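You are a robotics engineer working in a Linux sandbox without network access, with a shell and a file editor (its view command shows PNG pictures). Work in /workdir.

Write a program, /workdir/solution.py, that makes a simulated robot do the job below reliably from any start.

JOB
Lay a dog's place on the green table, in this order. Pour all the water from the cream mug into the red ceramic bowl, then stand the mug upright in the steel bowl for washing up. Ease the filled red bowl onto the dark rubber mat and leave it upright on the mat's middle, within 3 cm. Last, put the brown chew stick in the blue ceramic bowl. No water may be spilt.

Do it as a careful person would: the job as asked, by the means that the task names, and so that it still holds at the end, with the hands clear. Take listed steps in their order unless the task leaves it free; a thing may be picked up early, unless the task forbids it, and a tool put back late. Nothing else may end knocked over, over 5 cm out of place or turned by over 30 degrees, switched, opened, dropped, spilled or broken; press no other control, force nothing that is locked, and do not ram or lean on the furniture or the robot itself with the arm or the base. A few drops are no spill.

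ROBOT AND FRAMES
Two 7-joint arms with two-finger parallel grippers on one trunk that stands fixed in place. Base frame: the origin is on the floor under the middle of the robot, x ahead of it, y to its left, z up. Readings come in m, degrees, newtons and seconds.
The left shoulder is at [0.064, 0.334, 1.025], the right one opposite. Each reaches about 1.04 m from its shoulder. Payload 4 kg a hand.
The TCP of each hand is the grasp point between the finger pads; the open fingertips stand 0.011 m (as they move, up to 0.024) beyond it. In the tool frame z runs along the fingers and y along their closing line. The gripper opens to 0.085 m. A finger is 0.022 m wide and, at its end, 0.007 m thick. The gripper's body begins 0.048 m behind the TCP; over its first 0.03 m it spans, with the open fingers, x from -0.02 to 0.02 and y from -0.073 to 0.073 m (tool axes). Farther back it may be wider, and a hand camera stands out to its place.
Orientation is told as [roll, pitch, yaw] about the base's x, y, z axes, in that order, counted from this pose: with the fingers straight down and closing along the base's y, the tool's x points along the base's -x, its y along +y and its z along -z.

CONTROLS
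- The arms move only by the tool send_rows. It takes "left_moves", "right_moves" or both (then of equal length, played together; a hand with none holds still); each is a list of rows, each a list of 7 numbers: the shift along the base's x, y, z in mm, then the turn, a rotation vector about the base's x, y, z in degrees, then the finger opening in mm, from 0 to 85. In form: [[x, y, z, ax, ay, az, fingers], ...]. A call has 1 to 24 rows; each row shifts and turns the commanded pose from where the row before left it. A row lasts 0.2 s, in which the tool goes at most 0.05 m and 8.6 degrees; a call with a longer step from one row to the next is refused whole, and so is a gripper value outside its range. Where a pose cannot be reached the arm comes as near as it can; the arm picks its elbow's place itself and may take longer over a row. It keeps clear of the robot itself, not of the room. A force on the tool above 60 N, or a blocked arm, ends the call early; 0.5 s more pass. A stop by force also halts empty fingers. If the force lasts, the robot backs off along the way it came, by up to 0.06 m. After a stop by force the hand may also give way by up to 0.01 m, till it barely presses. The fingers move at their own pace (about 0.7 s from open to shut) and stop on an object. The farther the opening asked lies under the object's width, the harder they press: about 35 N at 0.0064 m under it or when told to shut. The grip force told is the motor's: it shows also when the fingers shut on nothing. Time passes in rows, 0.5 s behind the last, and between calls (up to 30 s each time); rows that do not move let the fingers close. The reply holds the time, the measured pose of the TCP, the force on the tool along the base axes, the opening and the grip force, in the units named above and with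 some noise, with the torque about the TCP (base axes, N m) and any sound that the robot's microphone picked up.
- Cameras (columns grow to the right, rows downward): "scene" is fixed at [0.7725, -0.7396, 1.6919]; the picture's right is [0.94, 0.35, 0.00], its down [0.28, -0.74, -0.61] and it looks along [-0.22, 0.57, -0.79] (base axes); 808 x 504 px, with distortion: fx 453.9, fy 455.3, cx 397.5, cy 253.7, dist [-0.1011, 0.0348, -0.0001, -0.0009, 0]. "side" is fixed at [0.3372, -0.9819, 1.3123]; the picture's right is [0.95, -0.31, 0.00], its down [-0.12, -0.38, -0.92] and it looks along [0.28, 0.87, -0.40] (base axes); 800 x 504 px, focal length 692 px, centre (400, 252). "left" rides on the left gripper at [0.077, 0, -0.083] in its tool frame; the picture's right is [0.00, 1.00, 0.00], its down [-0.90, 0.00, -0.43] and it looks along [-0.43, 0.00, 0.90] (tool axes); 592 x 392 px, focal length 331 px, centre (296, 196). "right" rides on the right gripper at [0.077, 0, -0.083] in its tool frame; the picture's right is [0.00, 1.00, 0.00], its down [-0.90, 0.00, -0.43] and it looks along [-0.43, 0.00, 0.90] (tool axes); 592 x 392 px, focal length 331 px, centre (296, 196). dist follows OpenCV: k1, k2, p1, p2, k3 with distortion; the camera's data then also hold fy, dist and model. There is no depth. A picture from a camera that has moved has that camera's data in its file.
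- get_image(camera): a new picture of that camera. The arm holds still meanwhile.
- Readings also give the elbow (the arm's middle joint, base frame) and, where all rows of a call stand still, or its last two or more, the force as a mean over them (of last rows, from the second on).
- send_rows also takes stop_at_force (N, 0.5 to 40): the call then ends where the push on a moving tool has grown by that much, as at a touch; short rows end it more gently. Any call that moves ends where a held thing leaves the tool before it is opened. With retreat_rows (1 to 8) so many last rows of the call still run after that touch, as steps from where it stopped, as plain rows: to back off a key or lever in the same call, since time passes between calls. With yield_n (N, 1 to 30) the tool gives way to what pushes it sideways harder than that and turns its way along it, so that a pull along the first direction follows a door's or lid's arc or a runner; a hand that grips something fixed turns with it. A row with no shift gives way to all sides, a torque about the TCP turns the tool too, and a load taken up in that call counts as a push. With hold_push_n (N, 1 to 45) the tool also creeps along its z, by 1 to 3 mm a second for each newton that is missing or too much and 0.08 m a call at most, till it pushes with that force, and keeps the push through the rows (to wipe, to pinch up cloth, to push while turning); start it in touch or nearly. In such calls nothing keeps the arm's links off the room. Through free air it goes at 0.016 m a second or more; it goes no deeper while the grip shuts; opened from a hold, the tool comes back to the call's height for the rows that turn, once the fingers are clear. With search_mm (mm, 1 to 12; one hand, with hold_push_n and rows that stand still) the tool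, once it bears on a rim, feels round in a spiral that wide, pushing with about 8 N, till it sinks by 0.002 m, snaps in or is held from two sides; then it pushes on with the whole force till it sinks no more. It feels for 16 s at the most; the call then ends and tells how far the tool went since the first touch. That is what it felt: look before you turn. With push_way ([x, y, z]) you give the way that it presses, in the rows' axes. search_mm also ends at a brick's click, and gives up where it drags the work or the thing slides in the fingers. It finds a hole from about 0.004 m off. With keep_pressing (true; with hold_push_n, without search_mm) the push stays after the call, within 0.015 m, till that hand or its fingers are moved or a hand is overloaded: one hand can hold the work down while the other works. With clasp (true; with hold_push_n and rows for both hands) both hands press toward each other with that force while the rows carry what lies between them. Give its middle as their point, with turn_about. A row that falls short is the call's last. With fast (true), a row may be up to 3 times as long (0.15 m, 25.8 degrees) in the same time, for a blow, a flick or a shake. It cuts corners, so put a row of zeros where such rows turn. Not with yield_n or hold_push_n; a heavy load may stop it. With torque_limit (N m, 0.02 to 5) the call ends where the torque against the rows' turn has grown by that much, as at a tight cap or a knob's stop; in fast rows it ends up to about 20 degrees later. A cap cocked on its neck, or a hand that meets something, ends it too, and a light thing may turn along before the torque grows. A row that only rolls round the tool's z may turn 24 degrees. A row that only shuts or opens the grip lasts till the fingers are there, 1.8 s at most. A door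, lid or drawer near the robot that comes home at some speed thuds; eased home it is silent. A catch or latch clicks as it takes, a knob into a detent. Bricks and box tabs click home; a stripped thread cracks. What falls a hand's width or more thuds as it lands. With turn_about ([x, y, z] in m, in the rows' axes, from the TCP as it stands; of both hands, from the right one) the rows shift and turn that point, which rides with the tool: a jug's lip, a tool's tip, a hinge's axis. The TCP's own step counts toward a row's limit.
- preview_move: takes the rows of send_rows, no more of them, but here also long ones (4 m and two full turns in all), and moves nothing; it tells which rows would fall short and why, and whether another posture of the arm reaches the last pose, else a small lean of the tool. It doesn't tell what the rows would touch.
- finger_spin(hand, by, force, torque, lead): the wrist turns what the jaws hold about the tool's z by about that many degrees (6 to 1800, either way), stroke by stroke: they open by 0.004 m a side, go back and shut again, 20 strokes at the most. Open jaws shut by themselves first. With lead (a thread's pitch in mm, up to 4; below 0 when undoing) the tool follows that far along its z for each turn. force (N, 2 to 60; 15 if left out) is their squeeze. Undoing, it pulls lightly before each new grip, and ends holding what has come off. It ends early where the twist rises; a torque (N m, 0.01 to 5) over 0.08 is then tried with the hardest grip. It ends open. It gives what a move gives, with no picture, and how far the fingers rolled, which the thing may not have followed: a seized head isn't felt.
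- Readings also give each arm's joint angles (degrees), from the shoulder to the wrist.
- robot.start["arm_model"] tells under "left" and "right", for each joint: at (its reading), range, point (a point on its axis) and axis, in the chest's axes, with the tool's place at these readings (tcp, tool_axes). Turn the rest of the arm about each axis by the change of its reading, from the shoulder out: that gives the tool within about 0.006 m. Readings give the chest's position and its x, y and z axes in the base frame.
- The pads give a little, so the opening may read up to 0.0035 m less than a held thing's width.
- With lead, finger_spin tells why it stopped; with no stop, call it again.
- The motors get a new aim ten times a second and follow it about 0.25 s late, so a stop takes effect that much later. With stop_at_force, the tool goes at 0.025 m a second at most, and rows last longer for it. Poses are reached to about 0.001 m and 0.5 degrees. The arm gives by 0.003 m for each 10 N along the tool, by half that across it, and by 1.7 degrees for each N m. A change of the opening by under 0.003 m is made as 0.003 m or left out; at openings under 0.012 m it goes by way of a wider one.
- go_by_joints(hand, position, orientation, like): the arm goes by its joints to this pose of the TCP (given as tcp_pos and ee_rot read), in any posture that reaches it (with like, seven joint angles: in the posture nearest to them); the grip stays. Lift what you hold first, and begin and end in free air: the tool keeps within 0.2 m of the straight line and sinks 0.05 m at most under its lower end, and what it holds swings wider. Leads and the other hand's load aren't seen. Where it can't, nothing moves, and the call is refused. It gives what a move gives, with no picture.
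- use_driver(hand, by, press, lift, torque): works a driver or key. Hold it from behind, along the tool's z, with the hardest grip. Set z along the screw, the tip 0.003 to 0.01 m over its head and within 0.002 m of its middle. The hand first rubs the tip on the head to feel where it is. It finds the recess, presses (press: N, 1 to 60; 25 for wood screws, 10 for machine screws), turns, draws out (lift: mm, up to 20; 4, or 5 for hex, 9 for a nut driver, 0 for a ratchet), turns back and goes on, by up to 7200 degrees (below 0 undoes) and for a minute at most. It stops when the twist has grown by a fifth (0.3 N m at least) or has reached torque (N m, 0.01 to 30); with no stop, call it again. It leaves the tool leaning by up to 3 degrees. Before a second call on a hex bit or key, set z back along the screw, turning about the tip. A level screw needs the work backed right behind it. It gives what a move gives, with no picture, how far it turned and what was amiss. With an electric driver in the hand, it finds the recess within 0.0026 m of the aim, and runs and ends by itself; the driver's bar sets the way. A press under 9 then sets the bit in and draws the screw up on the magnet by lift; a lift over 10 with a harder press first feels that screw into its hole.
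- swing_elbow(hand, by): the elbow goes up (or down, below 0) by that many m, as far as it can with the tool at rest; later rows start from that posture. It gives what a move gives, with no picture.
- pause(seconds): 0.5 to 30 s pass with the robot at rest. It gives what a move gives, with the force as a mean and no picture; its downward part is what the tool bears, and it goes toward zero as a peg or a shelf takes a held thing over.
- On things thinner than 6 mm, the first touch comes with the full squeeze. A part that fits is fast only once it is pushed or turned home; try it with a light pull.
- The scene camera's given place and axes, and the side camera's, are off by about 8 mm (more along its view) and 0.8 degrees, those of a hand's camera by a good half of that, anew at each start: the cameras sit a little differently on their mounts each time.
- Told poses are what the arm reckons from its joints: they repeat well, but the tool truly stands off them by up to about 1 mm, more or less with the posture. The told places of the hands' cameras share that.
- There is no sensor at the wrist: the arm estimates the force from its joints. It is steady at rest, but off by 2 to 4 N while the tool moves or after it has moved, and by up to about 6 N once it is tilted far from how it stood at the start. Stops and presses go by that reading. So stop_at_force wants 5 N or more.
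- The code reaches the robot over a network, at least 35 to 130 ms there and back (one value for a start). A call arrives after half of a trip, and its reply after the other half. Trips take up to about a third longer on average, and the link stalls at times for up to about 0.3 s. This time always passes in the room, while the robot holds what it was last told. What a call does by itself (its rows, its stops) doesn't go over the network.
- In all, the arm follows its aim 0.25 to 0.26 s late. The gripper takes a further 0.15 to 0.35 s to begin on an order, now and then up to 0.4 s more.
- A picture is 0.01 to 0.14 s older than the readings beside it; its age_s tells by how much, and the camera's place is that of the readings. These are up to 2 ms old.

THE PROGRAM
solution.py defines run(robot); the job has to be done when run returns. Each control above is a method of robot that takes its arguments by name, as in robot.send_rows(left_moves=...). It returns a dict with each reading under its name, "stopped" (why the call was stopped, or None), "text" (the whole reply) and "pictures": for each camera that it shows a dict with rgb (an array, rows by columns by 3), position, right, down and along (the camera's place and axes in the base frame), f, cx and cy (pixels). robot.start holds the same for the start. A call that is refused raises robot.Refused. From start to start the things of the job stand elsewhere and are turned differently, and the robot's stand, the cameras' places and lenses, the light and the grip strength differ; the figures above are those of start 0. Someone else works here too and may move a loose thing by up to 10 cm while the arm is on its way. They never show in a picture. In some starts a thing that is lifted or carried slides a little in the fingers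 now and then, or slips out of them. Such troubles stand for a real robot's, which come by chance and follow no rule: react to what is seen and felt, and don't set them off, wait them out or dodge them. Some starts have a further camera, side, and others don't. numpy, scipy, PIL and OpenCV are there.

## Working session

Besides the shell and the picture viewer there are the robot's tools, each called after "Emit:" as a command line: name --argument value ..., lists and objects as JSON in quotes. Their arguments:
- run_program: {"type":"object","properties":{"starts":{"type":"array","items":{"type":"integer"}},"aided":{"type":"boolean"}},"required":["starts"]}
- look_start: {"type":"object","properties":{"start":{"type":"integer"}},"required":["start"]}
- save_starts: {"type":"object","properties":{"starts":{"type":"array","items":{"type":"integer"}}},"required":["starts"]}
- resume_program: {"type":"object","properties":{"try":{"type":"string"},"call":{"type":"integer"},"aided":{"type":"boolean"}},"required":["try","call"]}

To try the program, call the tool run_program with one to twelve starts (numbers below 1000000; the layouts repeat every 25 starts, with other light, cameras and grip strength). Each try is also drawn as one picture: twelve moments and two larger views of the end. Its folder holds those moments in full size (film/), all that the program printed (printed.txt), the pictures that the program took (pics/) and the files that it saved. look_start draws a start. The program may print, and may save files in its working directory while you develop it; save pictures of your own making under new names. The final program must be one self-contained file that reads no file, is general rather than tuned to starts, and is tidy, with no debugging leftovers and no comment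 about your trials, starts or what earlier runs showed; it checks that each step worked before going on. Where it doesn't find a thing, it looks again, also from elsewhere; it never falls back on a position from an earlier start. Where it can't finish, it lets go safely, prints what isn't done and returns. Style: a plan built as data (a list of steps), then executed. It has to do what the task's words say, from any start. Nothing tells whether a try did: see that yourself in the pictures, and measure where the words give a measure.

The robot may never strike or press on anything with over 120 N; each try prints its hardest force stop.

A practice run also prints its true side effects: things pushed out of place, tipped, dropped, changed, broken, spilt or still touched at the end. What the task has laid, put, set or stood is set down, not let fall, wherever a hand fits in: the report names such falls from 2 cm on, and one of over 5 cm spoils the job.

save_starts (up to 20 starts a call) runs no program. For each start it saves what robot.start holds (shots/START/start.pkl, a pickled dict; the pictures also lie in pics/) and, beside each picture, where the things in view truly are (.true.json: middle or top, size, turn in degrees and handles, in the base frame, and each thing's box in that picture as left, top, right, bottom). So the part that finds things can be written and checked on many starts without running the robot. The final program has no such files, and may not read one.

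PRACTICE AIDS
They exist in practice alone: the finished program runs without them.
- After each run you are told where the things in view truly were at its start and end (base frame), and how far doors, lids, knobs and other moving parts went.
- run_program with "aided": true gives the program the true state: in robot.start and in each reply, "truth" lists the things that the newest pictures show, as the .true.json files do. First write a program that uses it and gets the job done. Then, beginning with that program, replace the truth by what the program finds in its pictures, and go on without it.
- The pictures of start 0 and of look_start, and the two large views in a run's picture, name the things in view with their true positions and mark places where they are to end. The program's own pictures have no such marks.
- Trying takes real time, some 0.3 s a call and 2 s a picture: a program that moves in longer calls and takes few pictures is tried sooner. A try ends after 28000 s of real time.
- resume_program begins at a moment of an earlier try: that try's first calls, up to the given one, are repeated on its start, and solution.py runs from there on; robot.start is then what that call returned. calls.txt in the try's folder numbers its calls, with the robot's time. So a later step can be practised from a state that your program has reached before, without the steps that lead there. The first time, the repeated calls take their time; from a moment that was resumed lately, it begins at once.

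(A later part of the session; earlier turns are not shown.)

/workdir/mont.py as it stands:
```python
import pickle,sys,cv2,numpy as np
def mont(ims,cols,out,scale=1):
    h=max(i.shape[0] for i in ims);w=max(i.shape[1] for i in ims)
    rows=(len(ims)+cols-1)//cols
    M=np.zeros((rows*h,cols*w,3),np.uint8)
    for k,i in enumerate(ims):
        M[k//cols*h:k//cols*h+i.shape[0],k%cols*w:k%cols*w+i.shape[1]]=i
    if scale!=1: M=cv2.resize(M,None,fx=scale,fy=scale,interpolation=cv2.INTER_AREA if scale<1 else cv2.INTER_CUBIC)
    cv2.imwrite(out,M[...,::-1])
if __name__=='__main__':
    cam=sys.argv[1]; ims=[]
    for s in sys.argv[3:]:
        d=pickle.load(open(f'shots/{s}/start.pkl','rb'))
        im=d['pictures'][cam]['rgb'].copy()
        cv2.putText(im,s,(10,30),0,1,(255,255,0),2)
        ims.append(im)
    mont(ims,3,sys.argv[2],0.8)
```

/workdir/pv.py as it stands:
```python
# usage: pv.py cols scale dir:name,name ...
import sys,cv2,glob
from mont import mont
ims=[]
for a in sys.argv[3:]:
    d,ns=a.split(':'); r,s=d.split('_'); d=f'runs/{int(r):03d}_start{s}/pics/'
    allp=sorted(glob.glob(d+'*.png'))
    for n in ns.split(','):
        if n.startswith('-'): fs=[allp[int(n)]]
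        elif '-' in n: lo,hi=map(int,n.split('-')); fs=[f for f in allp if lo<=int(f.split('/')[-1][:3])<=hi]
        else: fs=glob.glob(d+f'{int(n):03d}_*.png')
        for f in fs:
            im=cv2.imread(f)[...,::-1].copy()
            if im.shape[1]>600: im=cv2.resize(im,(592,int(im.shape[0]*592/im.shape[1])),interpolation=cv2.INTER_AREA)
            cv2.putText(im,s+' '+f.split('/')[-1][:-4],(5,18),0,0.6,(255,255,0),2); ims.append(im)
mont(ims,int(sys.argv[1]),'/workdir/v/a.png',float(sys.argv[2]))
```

View /workdir/v/b.png

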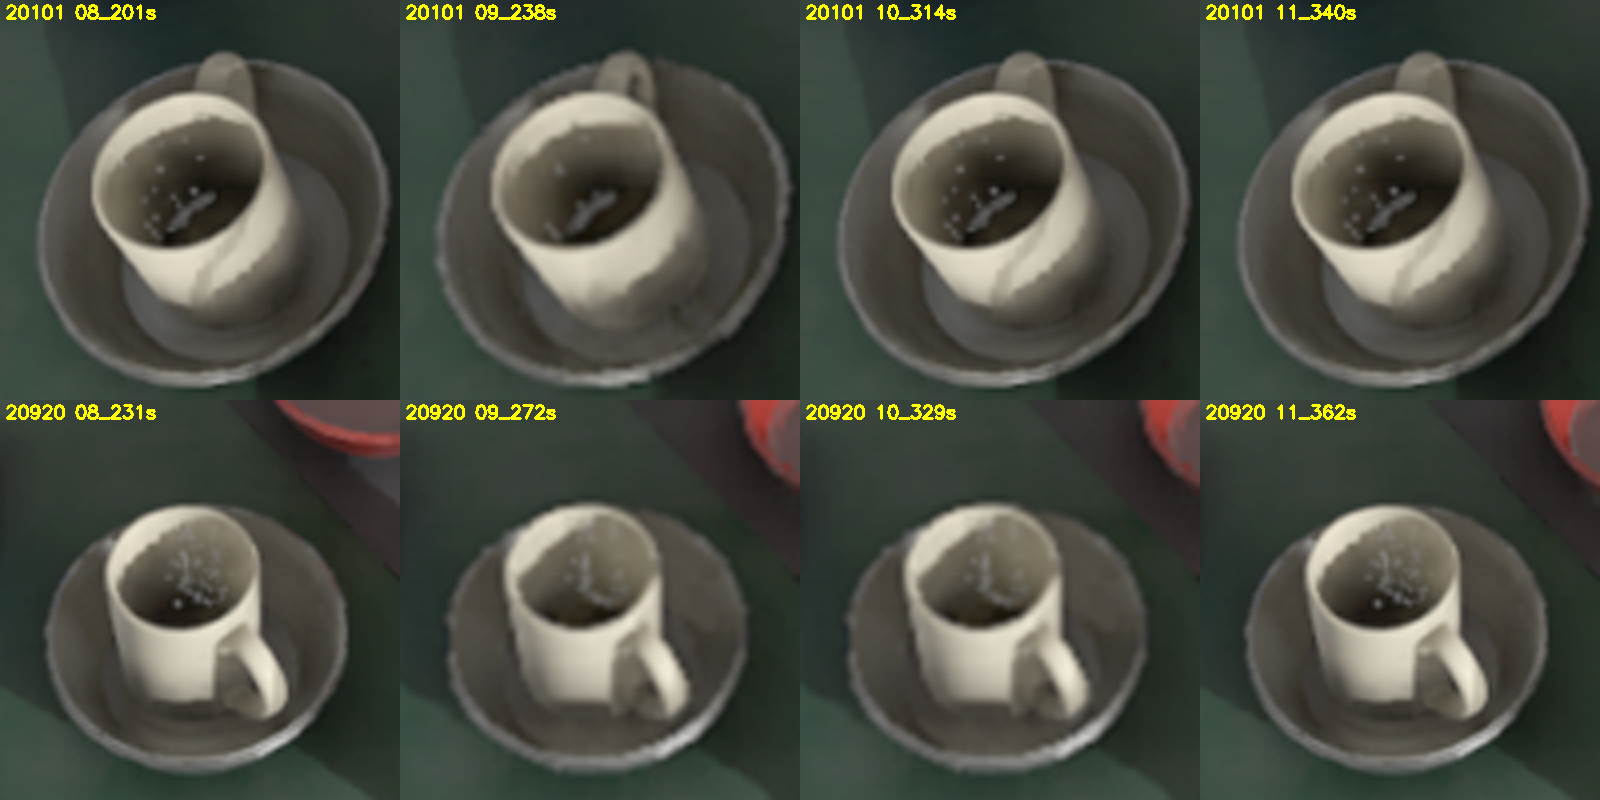

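```bash
cd /workdir && sed -n 1,420p solution.py
```

```text
"""Lay a dog's place: pour the mug into the red bowl, stand the mug in the steel bowl,
ease the red bowl onto the mat and put the chew stick in the blue bowl.

Lengths are in metres and angles in degrees (joint angles in radians). A pose is a 4 x 4 matrix
in the base frame. Every motion is first rehearsed on a model of the arm and of the room.
"""
from collections import Counter
from dataclasses import dataclass, field, replace
from itertools import product
from typing import Callable

import cv2
import numpy as np
from scipy.optimize import least_squares
from scipy.spatial.transform import Rotation

HANDS = ("right", "left")
TABLE_Z = 0.80
OPEN = 0.085


@dataclass(frozen=True)
class Vessel:
    """An upright round thing."""
    radius: float
    foot_radius: float
    height: float
    floor: float


VESSELS = {
    "mug": Vessel(0.040, 0.038, 0.094, 0.006),
    "red bowl": Vessel(0.075, 0.052, 0.045, 0.005),
    "blue bowl": Vessel(0.075, 0.052, 0.045, 0.005),
    "steel bowl": Vessel(0.080, 0.056, 0.048, 0.002),
}
MUG, BOWL = VESSELS["mug"], VESSELS["red bowl"]
HANDLE_REACH = 0.077
MAT_SIZE = (0.26, 0.19, 0.002)
STICK_SIZE = (0.12, 0.016, 0.016)


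@dataclass(frozen=True)
class Home:
    """Where a thing belongs: on what, how near to its middle it rests on it, and how high above the table."""
    support: str
    reach: float
    lift: float


HOMES = {
    "mug": Home("steel bowl", 0.04, 0.004),
    "red bowl": Home("mat", 0.08, MAT_SIZE[2]),
    "stick": Home("blue bowl", 0.05, 0.016),
}


class Setback(Exception):
    """A step did not go as planned; it may be tried again."""


class Moved(Setback):
    """A thing has been moved, so that the motion has to be planned anew."""


class Impossible(Exception):
    """The job cannot be taken any further."""


# ---------------------------------------------------------------- geometry

def shift(x=0.0, y=0.0, z=0.0):
    pose = np.eye(4)
    pose[:3, 3] = x, y, z
    return pose


def turn(axis, degrees):
    i, j = {"x": (1, 2), "y": (2, 0), "z": (0, 1)}[axis]
    c, s = np.cos(np.radians(degrees)), np.sin(np.radians(degrees))
    pose = np.eye(4)
    pose[i, i], pose[i, j], pose[j, i], pose[j, j] = c, -s, s, c
    return pose


def nudge(values):
    """The pose given by a shift and a rotation vector (radians)."""
    pose = shift(*values[:3])
    pose[:3, :3] = cv2.Rodrigues(np.array(values[3:6]))[0]
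    return pose


def standing(xy, height=0.0, yaw=0.0):
    """The pose of an upright thing whose foot is `height` above the table."""
    return shift(xy[0], xy[1], TABLE_Z + height) @ turn("z", yaw)


def leaning(lean):
    """Fingers down, then leant toward +x, with the hand's camera on the upper side."""
    return turn("y", -lean) @ turn("x", 180)


def raised(pose, height):
    return shift(z=height) @ pose


def carry_points(pose, points):
    return np.asarray(points) @ np.swapaxes(pose[..., :3, :3], -1, -2) + pose[..., None, :3, 3]


def wrap(degrees, period=360.0):
    return (degrees + period / 2) % period - period / 2


def heading(degrees):
    return np.stack([np.cos(np.radians(degrees)), np.sin(np.radians(degrees))], axis=-1)


def bearing(vector):
    return np.degrees(np.arctan2(vector[1], vector[0]))


def yaw_of(pose):
    return bearing(pose[:2, 0])


def tilt_of(pose):
    return np.degrees(np.arccos(np.clip(pose[2, 2], -1, 1)))


def distance(a, b):
    return float(np.linalg.norm(np.asarray(a) - b))


def differ(a, b, length, angle):
    """Whether two poses lie more than a length or an angle apart."""
    return Path([a, b]).durations(length, angle)[0] > 1


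def at_height(xy, z):
    """Points with one more coordinate."""
    return np.concatenate([xy, np.full(xy.shape[:-1] + (1,), z)], axis=-1)


def grid(low, high, step):
    return np.stack(np.meshgrid(*(np.arange(a, b, step) for a, b in zip(low, high)), indexing="ij"), axis=-1)


def ring(radius, z=0.0, count=72):
    return np.c_[radius * heading(np.arange(count) * 360 / count), np.full(count, z)]


class Path:
    """Straight moves and shortest turns through a list of poses."""

    def __init__(self, poses):
        self.poses = np.array(poses)
        axes = self.poses[:, :3, :3]
        self.shifts = np.diff(self.poses[:, :3, 3], axis=0)
        self.turns = Rotation.from_matrix(axes[1:] @ axes[:-1].transpose(0, 2, 1)).as_rotvec()

    def durations(self, speed, turn_speed):
        return np.maximum(np.linalg.norm(self.shifts, axis=1) / speed,
                          np.degrees(np.linalg.norm(self.turns, axis=1)) / turn_speed) + 1e-9

    def at(self, times, durations):
        index = np.interp(times, np.r_[0, np.cumsum(durations)], np.arange(len(self.poses)))
        leg = np.minimum(index.astype(int), len(durations) - 1)
        part = (index - leg)[:, None]
        poses = self.poses[leg]
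        poses[:, :3, :3] = Rotation.from_rotvec(self.turns[leg] * part).as_matrix() @ poses[:, :3, :3]
        poses[:, :3, 3] += self.shifts[leg] * part
        return poses

    def steps(self, length=0.035, angle=9.0):
        durations = self.durations(length, angle)
        count = int(np.ceil(durations.sum()))
        return self.at(np.arange(1, count + 1) * durations.sum() / count, durations)


# ---------------------------------------------------------------- seeing

def ramp(values, low, high):
    return np.clip((values - low) / (high - low), 0, 1)


def chroma(rgb):
    """The logarithms of red over green and of blue over green."""
    logs = np.log(rgb + 4)
    return logs[..., [0, 2]] - logs[..., [1]]


def white_point(rgb):
    """The chroma that grey things have in a camera."""
    values = chroma(cv2.blur(rgb.astype(np.float32), (5, 5)))[rgb.mean(axis=2) > 25]
    white = np.zeros(2, np.float32)
    for _ in range(4):
        near = values[np.linalg.norm(values - white, axis=1) < 0.08]
        white = np.median(near, axis=0) if len(near) else white
    return white


def colour_maps(rgb, white):
    """For each colour, how surely (0 to 1) each pixel has it; and the logarithm of its light."""
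    red, blue = np.moveaxis(chroma(rgb) - white, -1, 0)
    hue = np.degrees(np.arctan2(-blue, red))
    strength = np.hypot(red, blue)
    glare = ramp(rgb[..., 1] / max(np.percentile(rgb[..., 1], 99.97), 190), 0.80, 0.89)
    grey = 1 - ramp(strength, 0.07, 0.13)
    cream = np.maximum(ramp(strength, 0.05, 0.09) * ramp(hue, 42, 54) * ramp(hue, 110, 95), glare)
    return {
        "green": ramp(-red, 0.04, 0.10) * ramp(-blue, -0.04, 0.02),
        "grey": grey,
        "cream": cream,
        "steel": np.maximum(grey, cream),
        "brown": ramp(strength, 0.15, 0.27) * ramp(hue, 18, 26) * ramp(hue, 66, 56),
        "red": ramp(red, 0.25, 0.50) * ramp(hue, 24, 16),
        "blue": ramp(blue, 0.08, 0.20),
        "light": np.log(rgb[..., 1] + 4),
    }


class Camera:
    """A camera as it stood for one picture. mount is how it sits off its told place, and is learnt as we go."""

    def __init__(self, name, picture, mount):
        self.name, self.mount = name, mount
        self.told = np.eye(4)
        self.told[:3] = np.column_stack([picture[key] for key in ("right", "down", "along", "position")])
        self.focal = np.array([picture["f"], picture.get("fy", picture["f"])])
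        self.centre = np.array([picture["cx"], picture["cy"]]) - 0.5
        self.distortion = np.asarray(picture.get("dist", np.zeros(5)), float)

    def pose(self, mount=None):
        return self.told @ nudge(self.mount if mount is None else mount)

    @property
    def eye(self):
        return self.pose()[:3, 3]

    def project(self, points, mount=None):
        pose = self.pose(mount)
        local = (points - pose[:3, 3]) @ pose[:3, :3]
        flat = np.clip(local[..., :2] / np.maximum(local[..., 2:], 1e-3), -2, 2)
        if self.distortion.any():
            k1, k2, p1, p2, k3 = self.distortion
            x, y = flat[..., 0], flat[..., 1]
            r2 = x * x + y * y
            scale = np.maximum(1 + r2 * (k1 + r2 * (k2 + r2 * k3)), 0.7)
            flat = np.stack([x * scale + 2 * p1 * x * y + p2 * (r2 + 2 * x * x),
                             y * scale + p1 * (r2 + 2 * y * y) + 2 * p2 * x * y], axis=-1)
        return self.centre + self.focal * flat

    def pixel_size(self, point):
        return distance(point, self.eye) / self.focal[0]


class View:
    """One picture, its colours, and the pixels that are clear of the robot and its load."""

    def __init__(self, camera, rgb, white):
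        self.camera, self.white = camera, white
        self.rgb = cv2.GaussianBlur(rgb.astype(np.float32), (0, 0), 0.8)
        self.colours = colour_maps(self.rgb, white)
        self.clear = np.ones(self.rgb.shape[:2], np.float32)

    def without(self, points):
        """The clear pixels, less what the hull of the points covers."""
        hull = cv2.convexHull(np.round(self.camera.project(points)).astype(np.int32))
        return cv2.fillConvexPoly(self.clear.copy(), hull, 0)

    def hide(self, balls):
        """Mark what balls (x, y, z, radius) cover as not seen."""
        eye, along = self.camera.eye, self.camera.pose()[:3, 2]
        for *centre, radius in balls:
            if (centre - eye) @ along > radius:
                across = np.linalg.svd((centre - eye)[None])[2][1:]
                self.clear = self.without(centre + ring(radius, count=16)[:, :2] @ across)

    def sample(self, image, points):
        """The image's values at a two-dimensional array of points in the room."""
        pixels = self.camera.project(points).astype(np.float32)
        return cv2.remap(image, pixels[..., 0], pixels[..., 1], cv2.INTER_LINEAR)


@dataclass(frozen=True)
class Shape:
    """A thing's outline: points of its top and foot with their outward normals, and how it is searched."""
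    colour: str
    height: float
    top: np.ndarray
    foot: np.ndarray
    normals: np.ndarray
    inset: float
    step: float
    yaws: tuple = (0.0,)

    def hull(self, margin):
        """Points around the thing, in its own frame."""
        return np.r_[at_height(self.top + margin * self.normals, self.height),
                     at_height(self.foot + margin * self.normals, 0.0)]

    def outline(self, places, eye, lift=0.0):
        """The silhouette from the eye at places (x, y, yaw), laid into the plane of the thing's top."""
        cos, sin = heading(places[:, 2]).T
        turned = np.array([[cos, sin], [-sin, cos]]).transpose(2, 0, 1)
        top, foot = (points @ turned + places[:, None, :2] for points in (self.top, self.foot))
        normals = self.normals @ turned
        above = eye[2] - TABLE_Z - lift
        foot = eye[:2] + (foot - eye[:2]) * (above - self.height) / above
        on_top = ((top - foot) * normals).sum(axis=-1) >= 0
        return np.where(on_top[..., None], top, foot), normals, on_top


def round_shape(colour, vessel, mirror=False):
    """A mirroring vessel's outside shows the table, so that only its rim counts."""
    normals = ring(1.0, count=48)[:, :2]
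    foot = 0.0 if mirror else vessel.foot_radius
    return Shape(colour, vessel.height, vessel.radius * normals, foot * normals, normals, 0.005, 0.005)


def box_shape(colour, size, counts, inset, step):
    points, normals = [], []
    for axis, sign in product((0, 1), (-1, 1)):
        for part in np.linspace(-0.45, 0.45, counts[axis]) * (0.5 if counts[axis] < 5 else 1):
            normal = sign * np.eye(2)[axis]
            points.append(normal * size[axis] / 2 + np.eye(2)[1 - axis] * part * size[1 - axis])
            normals.append(normal)
    points = np.array(points)
    return Shape(colour, size[2], points, points, np.array(normals), inset, step, tuple(np.arange(0.0, 180, 5)))


SHAPES = {
    "steel bowl": round_shape("steel", VESSELS["steel bowl"], mirror=True),
    "blue bowl": round_shape("blue", VESSELS["blue bowl"]),
    "mat": box_shape("grey", MAT_SIZE, (10, 12), 0.010, 0.010),
    "red bowl": round_shape("red", BOWL),
    "mug": round_shape("cream", MUG),
    "stick": box_shape("brown", STICK_SIZE, (4, 12), 0.005, 0.004),
}


def outline_scores(view, shape, centres, lift=0.0):
    """For each yaw and centre: how well the outline has the thing's colour inside and another outside."""
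    z, cell = TABLE_Z + lift + shape.height, 0.002
    low, high = centres.min(axis=(0, 1)) - 0.19, centres.max(axis=(0, 1)) + 0.19
    plane = at_height(grid(low, high, cell), z)
    colour, clear = view.sample(view.colours[shape.colour], plane), view.sample(view.clear, plane)

    def cells(points):
        index = np.clip(np.round((points - low) / cell).astype(int), 0, np.array(colour.shape) - 1)
        return index[..., 0], index[..., 1]

    span = 2 * int(np.abs(shape.top).max(axis=0).min() / cell) + 1
    likely = cv2.blur(colour, (span, span))[cells(centres)] > 0.08
    scores = np.zeros((len(shape.yaws), *likely.shape))
    for index, yaw in enumerate(shape.yaws):
        points, normals, _ = shape.outline(at_height(centres[likely], yaw), view.camera.eye, lift)
        inner, outer = cells(points - normals * shape.inset), cells(points + normals * (shape.inset + 0.001))
        match = colour[inner] * (1 - colour[outer])
        scores[index][likely] = (clear[inner] * clear[outer] * (match - 0.25)).mean(axis=1) / 0.75
    return scores


def edge_offsets(view, colour, points, normals, reach):
    """How far along their normals the picture's edges lie from the points, and how plain each edge is."""
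    unit = view.camera.pixel_size(points.mean(axis=0)) / 3
    count, band = int(reach / unit) + 1, 7
    along = np.arange(-count - band - 4, count + band + 5) * unit
    line = points[:, None] + along[:, None] * normals[:, None]
    sums = np.cumsum(view.sample(view.colours[colour], line), axis=1)
    inner = (sums[:, band:-band] - sums[:, :-2 * band]) / band
    outer = (sums[:, 2 * band:] - sums[:, band:-band]) / band
    contrast = (inner - outer)[:, 4:-4]
    change = np.linalg.norm(np.gradient(np.sqrt(view.sample(view.rgb, line)), axis=1), axis=2)
    rows = np.arange(len(points))[:, None]
    window = contrast.argmax(axis=1)[:, None] + band + 4 + np.arange(-4, 5)
    peak = np.take_along_axis(window, change[rows, window].argmax(axis=1)[:, None], axis=1) + np.arange(-2, 3)
    weights = change[rows, peak] - change[rows, peak].min(axis=1, keepdims=True) + 1e-6
    clear = view.sample(view.clear, line)[rows, window].min(axis=1) > 0.99
    return (along[peak] * weights).sum(axis=1) / weights.sum(axis=1), ramp(contrast.max(axis=1), 0.25, 0.6) * clear


@dataclass
class Sighting:
    """A thing's outline fitted to one picture."""
    camera: Camera
    place: np.ndarray
    z: float
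    spread: float
    share: float

    def __post_init__(self):
        middle = np.r_[self.place[:2], self.z]
        self.pixel = self.camera.project(middle)
        self.weight = self.camera.pixel_size(middle) / np.hypot(self.spread, 0.0004)


def fit_outline(view, shape, place, lift=0.0):
    """Fit the outline to the edges near a place; None if too little of it is there."""
    place, z, swell = np.array(place, float), TABLE_Z + lift + shape.height, 0.0
    pixel = view.camera.pixel_size(np.r_[place[:2], z])
    turns = len(shape.yaws) > 1
    for reach in (1.5 * shape.step, 0.003, 0.0015):
        points, normals, on_top = (part[0] for part in shape.outline(place[None], view.camera.eye, lift))
        offsets, plain = edge_offsets(view, shape.colour, at_height(points + swell * normals, z),
                                      at_height(normals, 0.0), reach + pixel)
        arms = points - place[:2]
        swing = np.radians(arms[:, 0] * normals[:, 1] - arms[:, 1] * normals[:, 0]) * turns
        design = np.column_stack([normals, swing, np.ones(len(points))])
        restraint = np.diag([0.01, 0.01, 1e-8, 1.0])
        misses = offsets - np.median(offsets)
        for tolerance in np.geomspace(reach, 0.0004, 6) + 0.6 * pixel:
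            weights = plain * np.where(on_top, 1.0, 0.3) / (1 + (misses / tolerance) ** 2) ** 2
            square = design.T @ (design * weights[:, None]) + restraint
            change = np.linalg.solve(square, design.T @ (weights * offsets) - [0, 0, 0, swell])
            misses = offsets - design @ change
        place, swell = place + change[:3], swell + change[3]
    fitting = (plain > 0.5) & (np.abs(misses) < 0.001 + pixel)
    visible = view.sample(view.clear, at_height(points, z)[None])[0] > 0.99
```

```bash
cd /workdir && python3 pv.py 4 0.8 29_20101:39,42,44,47,52,55,56,58 29_20920:58,61,64,66,72,75,76,78
```

```text
(no output)
```

View /workdir/v/a.png

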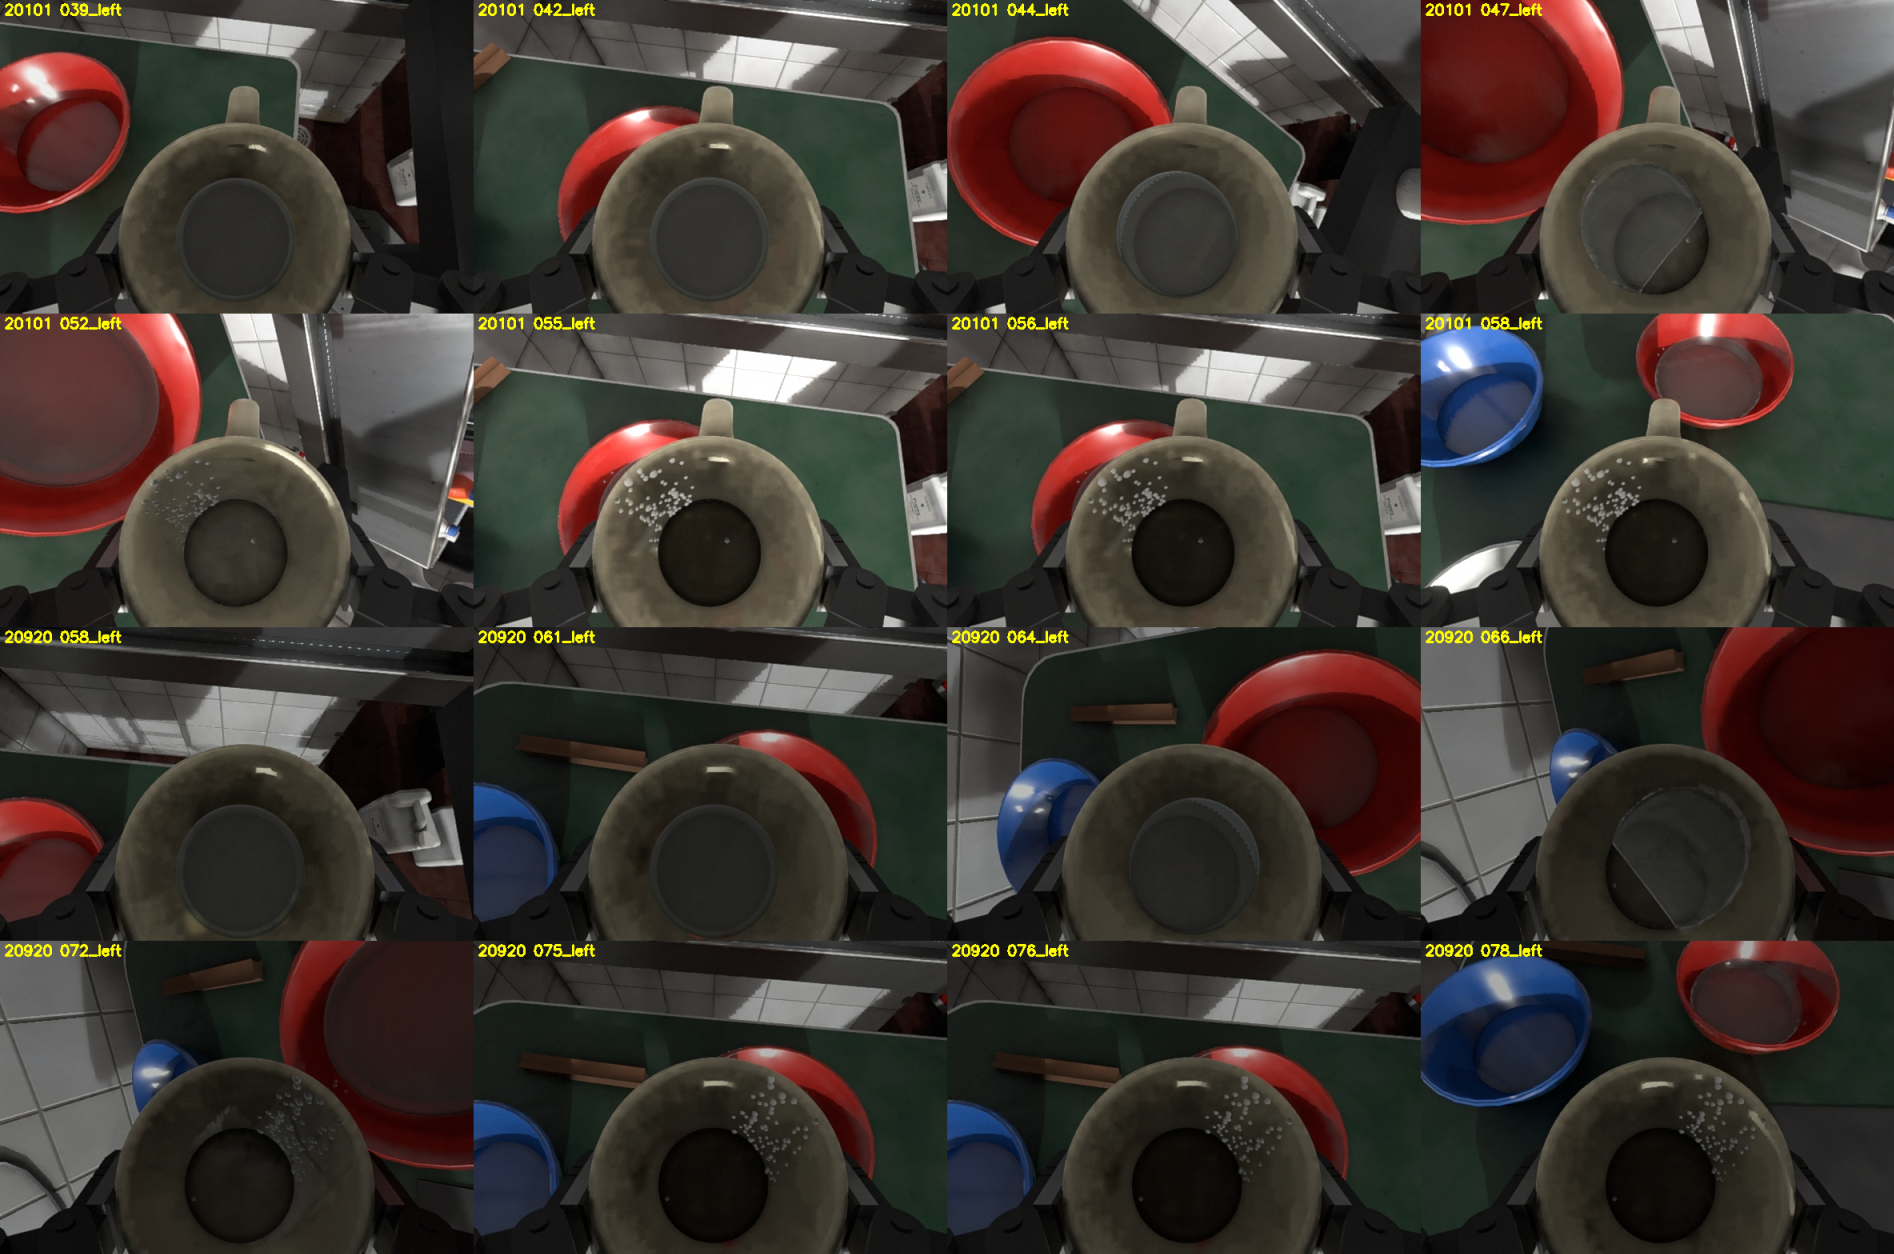

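```bash
cd /workdir && sed -n 420,900p solution.py
```

```text
    visible = view.sample(view.clear, at_height(points, z)[None])[0] > 0.99
    if fitting.mean() < 0.25 or fitting.sum() < 0.45 * visible.sum() or abs(swell) > 0.003 + pixel:
        return None
    looseness = np.sqrt(np.linalg.eigvalsh(np.linalg.inv(square)[:2, :2])[-1])
    return Sighting(view.camera, place, z, looseness * (pixel + 0.0004), fitting.mean())


def sight_near(view, shape, xy, radius, lift=0.0):
    """The best fit of a shape within a radius of a spot, or None."""
    centres = grid(np.asarray(xy) - radius, np.asarray(xy) + radius + 1e-6, shape.step)
    scores = outline_scores(view, shape, centres, lift)
    yaw, i, j = np.unravel_index(scores.argmax(), scores.shape)
    return fit_outline(view, shape, (*centres[i, j], shape.yaws[yaw]), lift) if scores.max() > 0.12 else None


def sight_rim(view, place, radius, lift):
    """The mug's rim within a radius of a place, or None. It is told from its mirror image by being lighter."""
    z = TABLE_Z + lift + MUG.height
    centres = at_height(grid(place[:2] - radius, place[:2] + radius, 0.001), z).reshape(-1, 1, 3)
    inner, outer = (centres + ring(MUG.radius + offset) for offset in (-0.0022, 0.0018))
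    light = view.colours["light"]
    lighter = ramp(view.sample(light, inner) - view.sample(light, outer), 0.0, 0.3)
    creamy = view.sample(view.colours["cream"], inner).mean(axis=1) > 0.5
    shares = (lighter * view.sample(view.clear, outer)).mean(axis=1) * creamy
    if shares.max() < 0.55:
        return None
    middle = centres[shares > 0.95 * shares.max(), 0].mean(axis=0)
    return Sighting(view.camera, np.r_[middle[:2], place[2]], z, 0.001 + view.camera.pixel_size(middle), shares.max())


def search(views, shape, table):
    """Where on the table the views together see a shape best, or None."""
    centres = grid(table[0] - 0.01, table[1] + 0.01, shape.step)
    slack = np.ones((2 * int(0.012 / shape.step) + 1,) * 2, np.uint8)
    total = sum(cv2.blur(cv2.dilate(outline_scores(view, shape, centres).max(axis=0), slack), (3, 3)) for view in views)
    return centres[np.unravel_index(total.argmax(), total.shape)] if total.max() > 0.7 else None


def handle_direction(views, xy):
    """The way the mug's handle points, from where cream stands out beside the mug's body."""
    arc = np.radians(np.linspace(-50, 50, 9))
    profile = np.c_[MUG.radius + 0.033 * np.cos(arc), 0.052 + 0.033 * np.sin(arc)]
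    yaws = np.arange(0.0, 360, 3)
    points = np.concatenate([xy + profile[:, :1] * heading(yaws)[:, None],
                             np.tile(TABLE_Z + profile[:, 1:], (len(yaws), 1, 1))], axis=2)
    aside = at_height(0.015 * heading(yaws + 90), 0.0)[:, None]
    total = np.zeros(len(yaws))
    for view in views:
        clear, cream = view.without(carry_points(standing(xy), SHAPES["mug"].hull(0.002))), view.colours["cream"]
        flanks = (view.sample(cream * clear, points + aside) + view.sample(cream * clear, points - aside)) / 2
        total += (view.sample(clear, points) * (view.sample(cream, points) - 0.3 - 0.5 * flanks)).mean(axis=1)
    return yaws[sum(np.roll(total, step) for step in range(-2, 3)).argmax()]


def fit_grasp(view, edges, pivot, tool, grasp, first_reach):
    """The tool's pose in the frame of the thing that it holds, as its own camera shows it, and the share that fits.

    edges lists (colour, points, normals) in the thing's frame. The thing slides mainly in the plane
    of the finger pads, and may have turned in it by about `pivot` (radians).
    """
    marks, normals = (np.concatenate([edge[part] for edge in edges]) for part in (1, 2))
    colours = np.concatenate([[colour] * len(points) for colour, points, _ in edges])
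    by_colour = {colour: colours == colour for colour, _, _ in edges}
    doubt = np.array([0.006, 0.0015, 0.006, 0.03, pivot, 0.03, 0.0007])
    eye, to_thing, slide = view.camera.eye, np.linalg.inv(grasp), np.zeros(7)

    def outline(values):
        return carry_points(tool @ nudge(values) @ to_thing, marks + values[6] * normals)

    for reach in np.geomspace(first_reach, 0.002, 3):
        axes = (tool @ nudge(slide) @ to_thing)[:3, :3]
        points, outward = outline(slide), normals @ axes.T
        offsets, plain = np.hstack([edge_offsets(view, colour, points[own], outward[own], reach)
                                    for colour, own in by_colour.items()])
        planes = np.cross(points + offsets[:, None] * outward - eye, np.cross(axes[:, 2], outward))
        planes /= np.linalg.norm(planes, axis=1, keepdims=True)

        def gaps(values):
            return ((outline(values) - eye) * planes).sum(axis=1)

        def misses(values):
            scaled = gaps(values) / (reach / 4)
            return np.r_[plain * scaled / np.sqrt(1 + scaled ** 2) * reach / 0.002, values / doubt]

        slide = least_squares(misses, slide, x_scale=doubt, max_nfev=30).x
    fitting = (plain > 0.5) & (np.abs(gaps(slide)) < 0.001)
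    visible = view.sample(view.clear, points[None])[0] > 0.99
    return grasp @ np.linalg.inv(nudge(slide)), fitting.sum() / max(visible.sum(), 17)


def mug_shows_water(view, mug):
    """Whether the bottom of the mug at this pose looks grey, as under water, rather than brownish."""
    bottom = carry_points(mug, np.array([ring(radius, MUG.floor, 24) for radius in (0.006, 0.012, 0.018)]))
    red, blue = chroma(np.median(view.sample(view.rgb, bottom), axis=(0, 1))) - view.white
    return red - blue < 0.17


def table_outline(views):
    """The green top's near right and far left corners, or None."""
    cell = 0.005
    centres = grid((0.1, -0.9), (1.4, 1.0), cell)
    plane = at_height(centres, TABLE_Z)
    green = np.max([view.sample(view.colours["green"] * view.clear, plane) for view in views], axis=0)
    mask = cv2.morphologyEx((cv2.blur(green, (3, 3)) > 0.6).astype(np.uint8), cv2.MORPH_OPEN, np.ones((7, 7), np.uint8))
    count, labels, stats, _ = cv2.connectedComponentsWithStats(mask)
    if count < 2 or stats[1:, cv2.CC_STAT_AREA].max() * cell ** 2 < 0.05:
        return None
    top = labels == 1 + stats[1:, cv2.CC_STAT_AREA].argmax()
    rows, columns = (np.flatnonzero(top.sum(axis=axis) * cell > 0.12) for axis in (1, 0))
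    if not len(rows) or not len(columns):
        return None
    return np.array([centres[rows[0], columns[0]] - 0.008, centres[rows[-1], columns[-1]] + 0.008])


class Clutter:
    """Whatever else stands on the table: the part of it that no view shows bare and no known thing explains."""
    CELL, OVERHANG, TOP = 0.005, 0.022, TABLE_Z + 0.18

    def __init__(self, table, views=(), hulls=()):
        self.corner = table[0] + 0.02
        plane = at_height(grid(self.corner, table[1] - 0.02, self.CELL), TABLE_Z)
        covered, bare = np.zeros((2, *plane.shape[:2]), np.uint8)
        for view in views:
            seen = view.sample(np.min([view.clear, *map(view.without, hulls)], axis=0), plane) > 0.9
            green = cv2.blur(view.sample(view.colours["green"], plane), (3, 3)) > 0.5
            covered, bare = covered | (seen & ~green), bare | (seen & green)
        for hull in hulls:
            cells = ((hull[:, :2] - self.corner) / self.CELL).astype(np.int32)
            cv2.fillConvexPoly(bare, cv2.convexHull(np.ascontiguousarray(cells[:, ::-1])), 1)
        smallest = cv2.getStructuringElement(cv2.MORPH_ELLIPSE, (11, 11))
        mask = cv2.morphologyEx(covered & (1 - bare), cv2.MORPH_OPEN, smallest, borderValue=0)
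        self.gaps = np.minimum(cv2.distanceTransform(1 - mask, cv2.DIST_L2, 5) * self.CELL, 1.0)

    def beside(self, xy):
        """How far spots lie from it."""
        cells = (xy - self.corner) / self.CELL
        index = np.clip(np.round(cells), 0, np.array(self.gaps.shape) - 1).astype(int)
        outside = np.linalg.norm(cells - index, axis=-1) * self.CELL
        return np.hypot(self.gaps[index[..., 0], index[..., 1]], outside) - self.OVERHANG


class Eyes:
    """Keeps track of where the things are, and learns from them how each camera sits on its mount.

    A place is (x, y, yaw). A stay is the list of sightings of a thing while it has not moved.
    Until the table is seen, the space in front of the robot stands in for it.
    """

    def __init__(self, start):
        self.whites = {camera: white_point(picture["rgb"]) for camera, picture in start["pictures"].items()}
        self.mounts = {camera: np.zeros(6) for camera in self.whites}
        self.fixed_cameras = [camera for camera in self.whites if camera not in HANDS]
        self.places, self.stays, self.past_stays = {}, {}, []
        self.table = np.array([(0.25, -0.6), (0.9, 0.6)])
        self.clutter = Clutter(self.table)

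    def view(self, camera, picture):
        return View(Camera(camera, picture, self.mounts[camera]), picture["rgb"], self.whites[camera])

    def lift(self, name, xy):
        """How high above the table a thing rests at a spot."""
        home = HOMES.get(name)
        at_home = home and home.support in self.places and distance(xy[:2], self.places[home.support][:2]) < home.reach
        return home.lift if at_home else 0.0

    def pose(self, name):
        place = self.places[name]
        return standing(place, self.lift(name, place), place[2])

    def sight(self, name, views, place, radius):
        """The sightings of a thing within a radius of a place."""
        lift = self.lift(name, place)
        sightings = [sight_rim(view, place, min(radius, 0.03), lift) if name == "mug" and lift
                     else sight_near(view, SHAPES[name], place[:2], radius, lift) for view in views]
        return [seen for seen in sightings if seen]

    def forget(self, name):
        """End the stay of a thing that has left its place."""
        if len(self.stays.get(name, ())) > 1:
            self.past_stays.append(self.stays[name])
        self.stays[name] = []

    def note(self, name, sightings):
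        """Take in new sightings of a thing; they replace older ones from the same viewpoints."""
        surest = min(sightings, key=lambda seen: seen.spread)
        if name not in self.places or distance(surest.place[:2], self.places[name][:2]) > 0.003 + 5 * surest.spread:
            self.forget(name)
            self.places[name] = np.r_[surest.place[:2], self.places.get(name, surest.place)[2]]
        if name not in VESSELS and (surest.share > 0.6 or not self.stays[name]):
            self.places[name][2] += wrap(surest.place[2] - self.places[name][2], 180)
        for seen in sightings:
            kept = [old for old in self.stays[name] if distance(old.camera.eye, seen.camera.eye) > 0.005]
            self.stays[name] = kept + [seen]

    def calibrate(self):
        """Fit the cameras' mounts and the things' places to all sightings together."""
        names = [name for name, stay in self.stays.items() if stay]
        stays = [self.stays[name] for name in names] + self.past_stays[:8]
        if not stays:
            return
        doubt = np.array([[0.004] * 3 + [0.008] * 3 if camera in HANDS else [0.010] * 3 + [0.014] * 3
                          for camera in self.mounts])
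        by_camera = {}
        for index, stay in enumerate(stays):
            for seen in stay:
                by_camera.setdefault(seen.camera, []).append((index, seen.z, *seen.pixel, seen.weight))
        by_camera = {camera: np.array(rows) for camera, rows in by_camera.items()}

        def split(values):
            return dict(zip(self.mounts, values[:doubt.size].reshape(-1, 6))), values[doubt.size:].reshape(-1, 2)

        def misses(values):
            mounts, spots = split(values)
            parts = [values[:doubt.size] / doubt.ravel()]
            for camera, rows in by_camera.items():
                pixels = camera.project(np.c_[spots[rows[:, 0].astype(int)], rows[:, 1]], mounts[camera.name])
                parts.append(np.arcsinh((pixels - rows[:, 2:4]) * rows[:, 4:]).ravel())
            return np.concatenate(parts)

        guess = np.r_[np.ravel(list(self.mounts.values())),
                      np.ravel([np.median([seen.place[:2] for seen in stay], axis=0) for stay in stays])]
        mounts, spots = split(least_squares(misses, guess, x_scale=0.005, ftol=1e-4, max_nfev=40).x)
        for camera, mount in mounts.items():
            self.mounts[camera][:] = mount
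        for name, spot in zip(names, spots):
            self.places[name][:2] = spot

    def locate(self, name, views):
        """Sightings of a thing: where it last was, else anywhere on the table, else where it belongs."""
        if name in self.places:
            sightings = self.sight(name, views, self.places[name], 0.012)
            if sum(seen.share for seen in sightings) > 0.7:
                return sightings
        support = self.places.get(HOMES[name].support) if name in HOMES else None
        for spot in (search(views, SHAPES[name], self.table), support):
            if spot is not None and (sightings := self.sight(name, views, np.r_[spot[:2], 0.0], 0.03)):
                return sightings
        return []

    def see_table(self, views):
        outline = table_outline(views)
        self.table = self.table if outline is None else outline

    def survey(self, views):
        """Find the table and everything on it; return the names of the things that were not found."""
        self.see_table(views)
        missing = []
        for name in SHAPES:
            if sightings := self.locate(name, views):
                self.note(name, sightings)
            else:
                missing.append(name)
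                self.forget(name)
                self.places.pop(name, None)
        self.calibrate()
        if "mug" in self.places and not self.lift("mug", self.places["mug"]):
            self.places["mug"][2] = handle_direction(views, self.places["mug"][:2])
        hulls = [carry_points(self.pose(name), SHAPES[name].hull(0.008)) for name in self.places]
        self.clutter = Clutter(self.table, views, hulls)
        return missing

    def follow(self, name, view):
        """Find a thing again near its place; tell whether the view shows it."""
        place = self.places[name]
        for radius, swing, share in ((0.012, 20, 0.25), (0.13, 90, 0.45)):
            sightings = [seen for seen in self.sight(name, [view], place, radius) if seen.share >= share
                         and (name in VESSELS or abs(wrap(seen.place[2] - place[2], 180)) <= swing)]
            if sightings:
                self.note(name, sightings)
                self.calibrate()
                return True
        return False


# ---------------------------------------------------------------- rehearsing motions

WRIST = np.array([0.0, 0.0, -0.31, 1.0])    # in the tool frame
EASY_REACH, FULL_REACH = 0.70, 0.73         # from the shoulder to the wrist


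class Arm:
    """Kinematics of one arm, for many postures at once."""

    def __init__(self, start, hand):
        model = start["arm_model"][hand]
        chest, origin = np.array(start["chest axes"]).T, np.array(start["chest position"])
        self.hand = hand
        self.zero = np.radians(model["at"])
        self.low, self.high = np.radians(model["range"]).T
        self.points = np.array(model["point"]) @ chest.T + origin
        self.axes = np.array(model["axis"]) @ chest.T
        self.axes /= np.linalg.norm(self.axes, axis=1, keepdims=True)
        self.cross = np.array([np.cross(np.eye(3), axis) for axis in self.axes])
        self.tcp = chest @ model["tcp"] + origin
        self.tool_axes = chest @ np.array(model["tool_axes"]).T
        self.shoulder = self.points[1]

    def frames(self, joints):
        """The tool's poses, and a point and the direction of each joint's axis."""
        count = len(joints)
        rotation, offset = np.tile(np.eye(3), (count, 1, 1)), np.zeros((count, 3))
        points, axes = np.empty((count, 7, 3)), np.empty((count, 7, 3))
        for j, cross in enumerate(self.cross):
            points[:, j] = rotation @ self.points[j] + offset
            axes[:, j] = rotation @ self.axes[j]
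            angle = (joints[:, j] - self.zero[j])[:, None, None]
            rotation = rotation @ (np.eye(3) + np.sin(angle) * cross + (1 - np.cos(angle)) * (cross @ cross))
            offset = points[:, j] - rotation @ self.points[j]
        tools = np.tile(np.eye(4), (count, 1, 1))
        tools[:, :3, :3], tools[:, :3, 3] = rotation @ self.tool_axes, rotation @ self.tcp + offset
        return tools, points, axes

    def step(self, joints, goals):
        """The least joint motion toward the goals, as the controller makes it, and the miss before it."""
        tools, points, axes = self.frames(joints)
        jacobian = np.concatenate([np.cross(axes, tools[:, None, :3, 3] - points), 0.3 * axes], axis=2)
        twist = np.cross(tools[:, :3, :3], goals[:, :3, :3], axis=1).sum(axis=2) / 2
        error = np.concatenate([goals[:, :3, 3] - tools[:, :3, 3], 0.3 * twist], axis=1)
        square = jacobian.transpose(0, 2, 1) @ jacobian + 2e-4 * np.eye(6)
        change = (jacobian @ np.linalg.solve(square, error[..., None]))[..., 0]
        change *= np.minimum(1, 0.4 / (np.abs(change).max(axis=1, keepdims=True) + 1e-9))
        return joints + change, np.linalg.norm(error, axis=1) + (np.einsum(
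            "nij,nij->n", tools[:, :3, :3], goals[:, :3, :3]) < 1)

    def drawn_in(self, pose):
        """The pose, drawn toward the shoulder as far as it takes to keep the elbow bent."""
        *away, above = (pose @ WRIST)[:3] - self.shoulder
        excess = max(0.0, 1 - np.sqrt(max(EASY_REACH ** 2 - above ** 2, 0.0)) / np.hypot(*away))
        return shift(*(-excess * np.array(away))) @ pose

    def postures(self, goals, seeds=24):
        """For each goal, the distinct elbow-up postures that reach it."""
        goals = np.repeat(goals, seeds, axis=0)
        spread = np.random.default_rng(0).uniform(-1, 1, (len(goals), 7))
        joints = np.radians([0, 40, 0, 90, 0, 0, 0] + spread * [70, 30, 90, 30, 130, 100, 130])
        for _ in range(30):
            joints, miss = self.step(joints, goals)
            joints = np.clip(wrap(joints, 2 * np.pi), self.low, self.high)
        found = []
        for group, misses in zip(joints.reshape(-1, seeds, 7), miss.reshape(-1, seeds)):
            distinct = []
            for posture in group[(misses < 1e-3) & (group[:, 1] > -0.2) & (np.abs(group[:, 2]) < 2.0)]:
                if all(np.abs(posture - other).max() > 0.35 for other in distinct):
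                    distinct.append(posture)
            found.append(distinct)
        return found


def hand_balls(opening):
    """Balls (x, y, z, radius) in the tool frame that cover the hand; the first two are the finger tips."""
    half, advance = opening / 2, 0.013 * (1 - (opening / OPEN) ** 2)
    finger = [(half + 0.003, advance + 0.002, 0.009), (half + 0.008, advance - 0.020, 0.012),
              (half + 0.018, advance - 0.040, 0.015), (half / 2 + 0.036, advance / 2 - 0.058, 0.015),
              (0.058, -0.078, 0.016)]
    body = [(0, 0, -0.078, 0.03), (0, 0, -0.115, 0.045), (0.085, 0, -0.098, 0.021),
            (0.05, 0, -0.145, 0.04), (-0.045, 0, -0.098, 0.025)]
    wrist = [(0, 0, z, 0.048) for z in (-0.16, -0.21, -0.26, -0.31)]
    return np.array([(0, side * y, z, r) for y, z, r in finger for side in (-1, 1)] + body + wrist)


def link_points(points):
    """Points along the upper arm and the forearm."""
    part = np.linspace(0, 1, 5)[None, :, None]
    return np.concatenate([points[:, [a]] * (1 - part) + points[:, [b]] * part for a, b in ((1, 3), (3, 5))], axis=1)


@dataclass
class Room:
    """What an arm has to keep clear of. Tubes stand upright: (x, y, inner radius, outer radius, top)."""
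    table: np.ndarray
    clutter: Clutter
    tubes: list
    robot_balls: np.ndarray

    def clearance(self, centres, radii):
        """The gaps of balls to the things on the table, and to what may stand or hang beyond its far and side edges."""
        (_, right), (far, left) = self.table
        x, y, z = np.moveaxis(centres, -1, 0)
        sides = [(far + 0.015 - x, 0.0), (far - 0.11 - x, 1.18 - z), (np.minimum(y - right, left - y) + 0.07, z - 0.94),
                 (self.clutter.beside(centres[..., :2]), z - Clutter.TOP)]
        for tube_x, tube_y, inner, outer, top in self.tubes:
            away = np.hypot(x - tube_x, y - tube_y)
            sides.append((np.maximum(away - outer, inner - away), z - top))
        gaps = [np.hypot(np.maximum(beside, 0), np.maximum(above, 0)) for beside, above in sides]
        return np.min(gaps, axis=0) - radii

    def free_floor(self, xy):
        """How much bare table there is round spots."""
        gaps = [(xy - self.table[0]).min(axis=-1), (self.table[1] - xy).min(axis=-1), self.clutter.beside(xy)]
        return np.min(gaps + [np.linalg.norm(xy - tube[:2], axis=-1) - tube[3] for tube in self.tubes], axis=0)


def ease(arm, room, joints, balls, load=None):
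    """How comfortable postures are: 1 is roomy, 0 is at a joint's end or touching something.

    load holds, for each posture, balls round the held thing in the tool frame.
    """
    tools, points, _ = arm.frames(joints)
    travel = np.degrees(np.minimum(joints - arm.low, arm.high - joints))
    travel[:, 3] = np.minimum(travel[:, 3], np.degrees(joints[:, 3]) - 8)
    hand, links = carry_points(tools, balls[:, :3]), link_points(points)
    bulky = balls[:, 3] > 0.02
    column = np.array([[*arm.shoulder[:2], z, 0.07] for z in (0.78, 0.86, 0.94, 1.02)])

    def gap(centres, radii, obstacles):
        spans = np.linalg.norm(centres[:, :, None] - obstacles[:, :3], axis=-1)
        return (spans - obstacles[:, 3] - np.reshape(radii, (-1, 1))).min(axis=(1, 2))

    measures = [
        np.ones(len(joints)),
        (travel.min(axis=1) - 2) / 15,
        (room.clearance(hand, balls[:, 3]) / np.where(bulky, 0.025, 0.010)).min(axis=1),
        (hand[:, bulky, 2] - balls[bulky, 3] - TABLE_Z).min(axis=1) / 0.02,
        room.clearance(links, 0.055).min(axis=1) / 0.04,
        (links[:, :, 2].min(axis=1) - TABLE_Z - 0.12) / 0.05,
        (gap(hand[:, bulky], balls[bulky, 3], np.r_[room.robot_balls, column]) - 0.02) / 0.04,
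        (gap(links[:, 2:], 0.055, room.robot_balls) - 0.02) / 0.04]
    if load is not None:
        measures.append(room.clearance(carry_points(tools, load[..., :3]), load[..., 3]).min(axis=1) / 0.012)
    return np.min(measures, axis=0)


@dataclass
class Course:
    """A rehearsed motion so far: where it ends, its tightest spot, its cost and the choices made.

    grasp is the tool's pose in the frame of the thing that is taken.
    """
    arm: Arm
    joints: np.ndarray
    pose: np.ndarray
    grasp: np.ndarray
    ease: float = 1.0
    cost: float = 0.0
    choices: dict = field(default_factory=dict)

    @property
    def thing(self):
        return self.pose @ np.linalg.inv(self.grasp)

    def __getitem__(self, name):
        return self.choices[name]


def best(courses, keep):
    """The best few courses, with two postures at most for the same motion."""
    kept, seen = [], {}
    for course in sorted(courses, key=lambda c: c.cost - c.ease):
        key = (course.arm.hand, course.pose.round(3).tobytes(), course.grasp.round(3).tobytes())
        seen[key] = seen.get(key, 0) + 1
        if seen[key] <= 2:
            kept.append(course)
    return kept[:keep]


def extend(courses, room, balls, options, load=None):
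    """Rehearse each (tool poses, cost, choices) of options(course) after each course; keep the feasible ones."""
    trials = [(course, Path([course.pose, *poses]).steps(), cost, choices)
              for course in courses for poses, cost, choices in options(course)]
    if not trials:
        return []
    arm = courses[0].arm
    joints = np.array([trial[0].joints for trial in trials])
    comfort = np.array([trial[0].ease for trial in trials])
    lengths = np.array([len(trial[1]) for trial in trials])
    if load is not None:
        centres = carry_points(np.linalg.inv([trial[0].grasp for trial in trials]), load[:, :3])
        load = np.concatenate([centres, np.broadcast_to(load[:, 3:], (len(trials), len(load), 1))], axis=2)
    for index in range(lengths.max()):
        live = np.flatnonzero((comfort > 0) & (lengths > index))
        if not len(live):
            break
        goals = np.array([trials[i][1][index] for i in live])
        moved = joints[live]
        for _ in range(3):
            moved, miss = arm.step(moved, goals)
        smooth = (32 - np.degrees(np.abs(moved - joints[live]).max(axis=1))) / 14
        roomy = ease(arm, room, moved, balls, None if load is None else load[live])
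        comfort[live] = np.min([comfort[live], smooth, roomy, np.where(miss < 0.003, 1, -1)], axis=0)
        joints[live] = moved
    return [replace(course, joints=posture, pose=steps[-1], ease=margin, cost=course.cost + cost,
```

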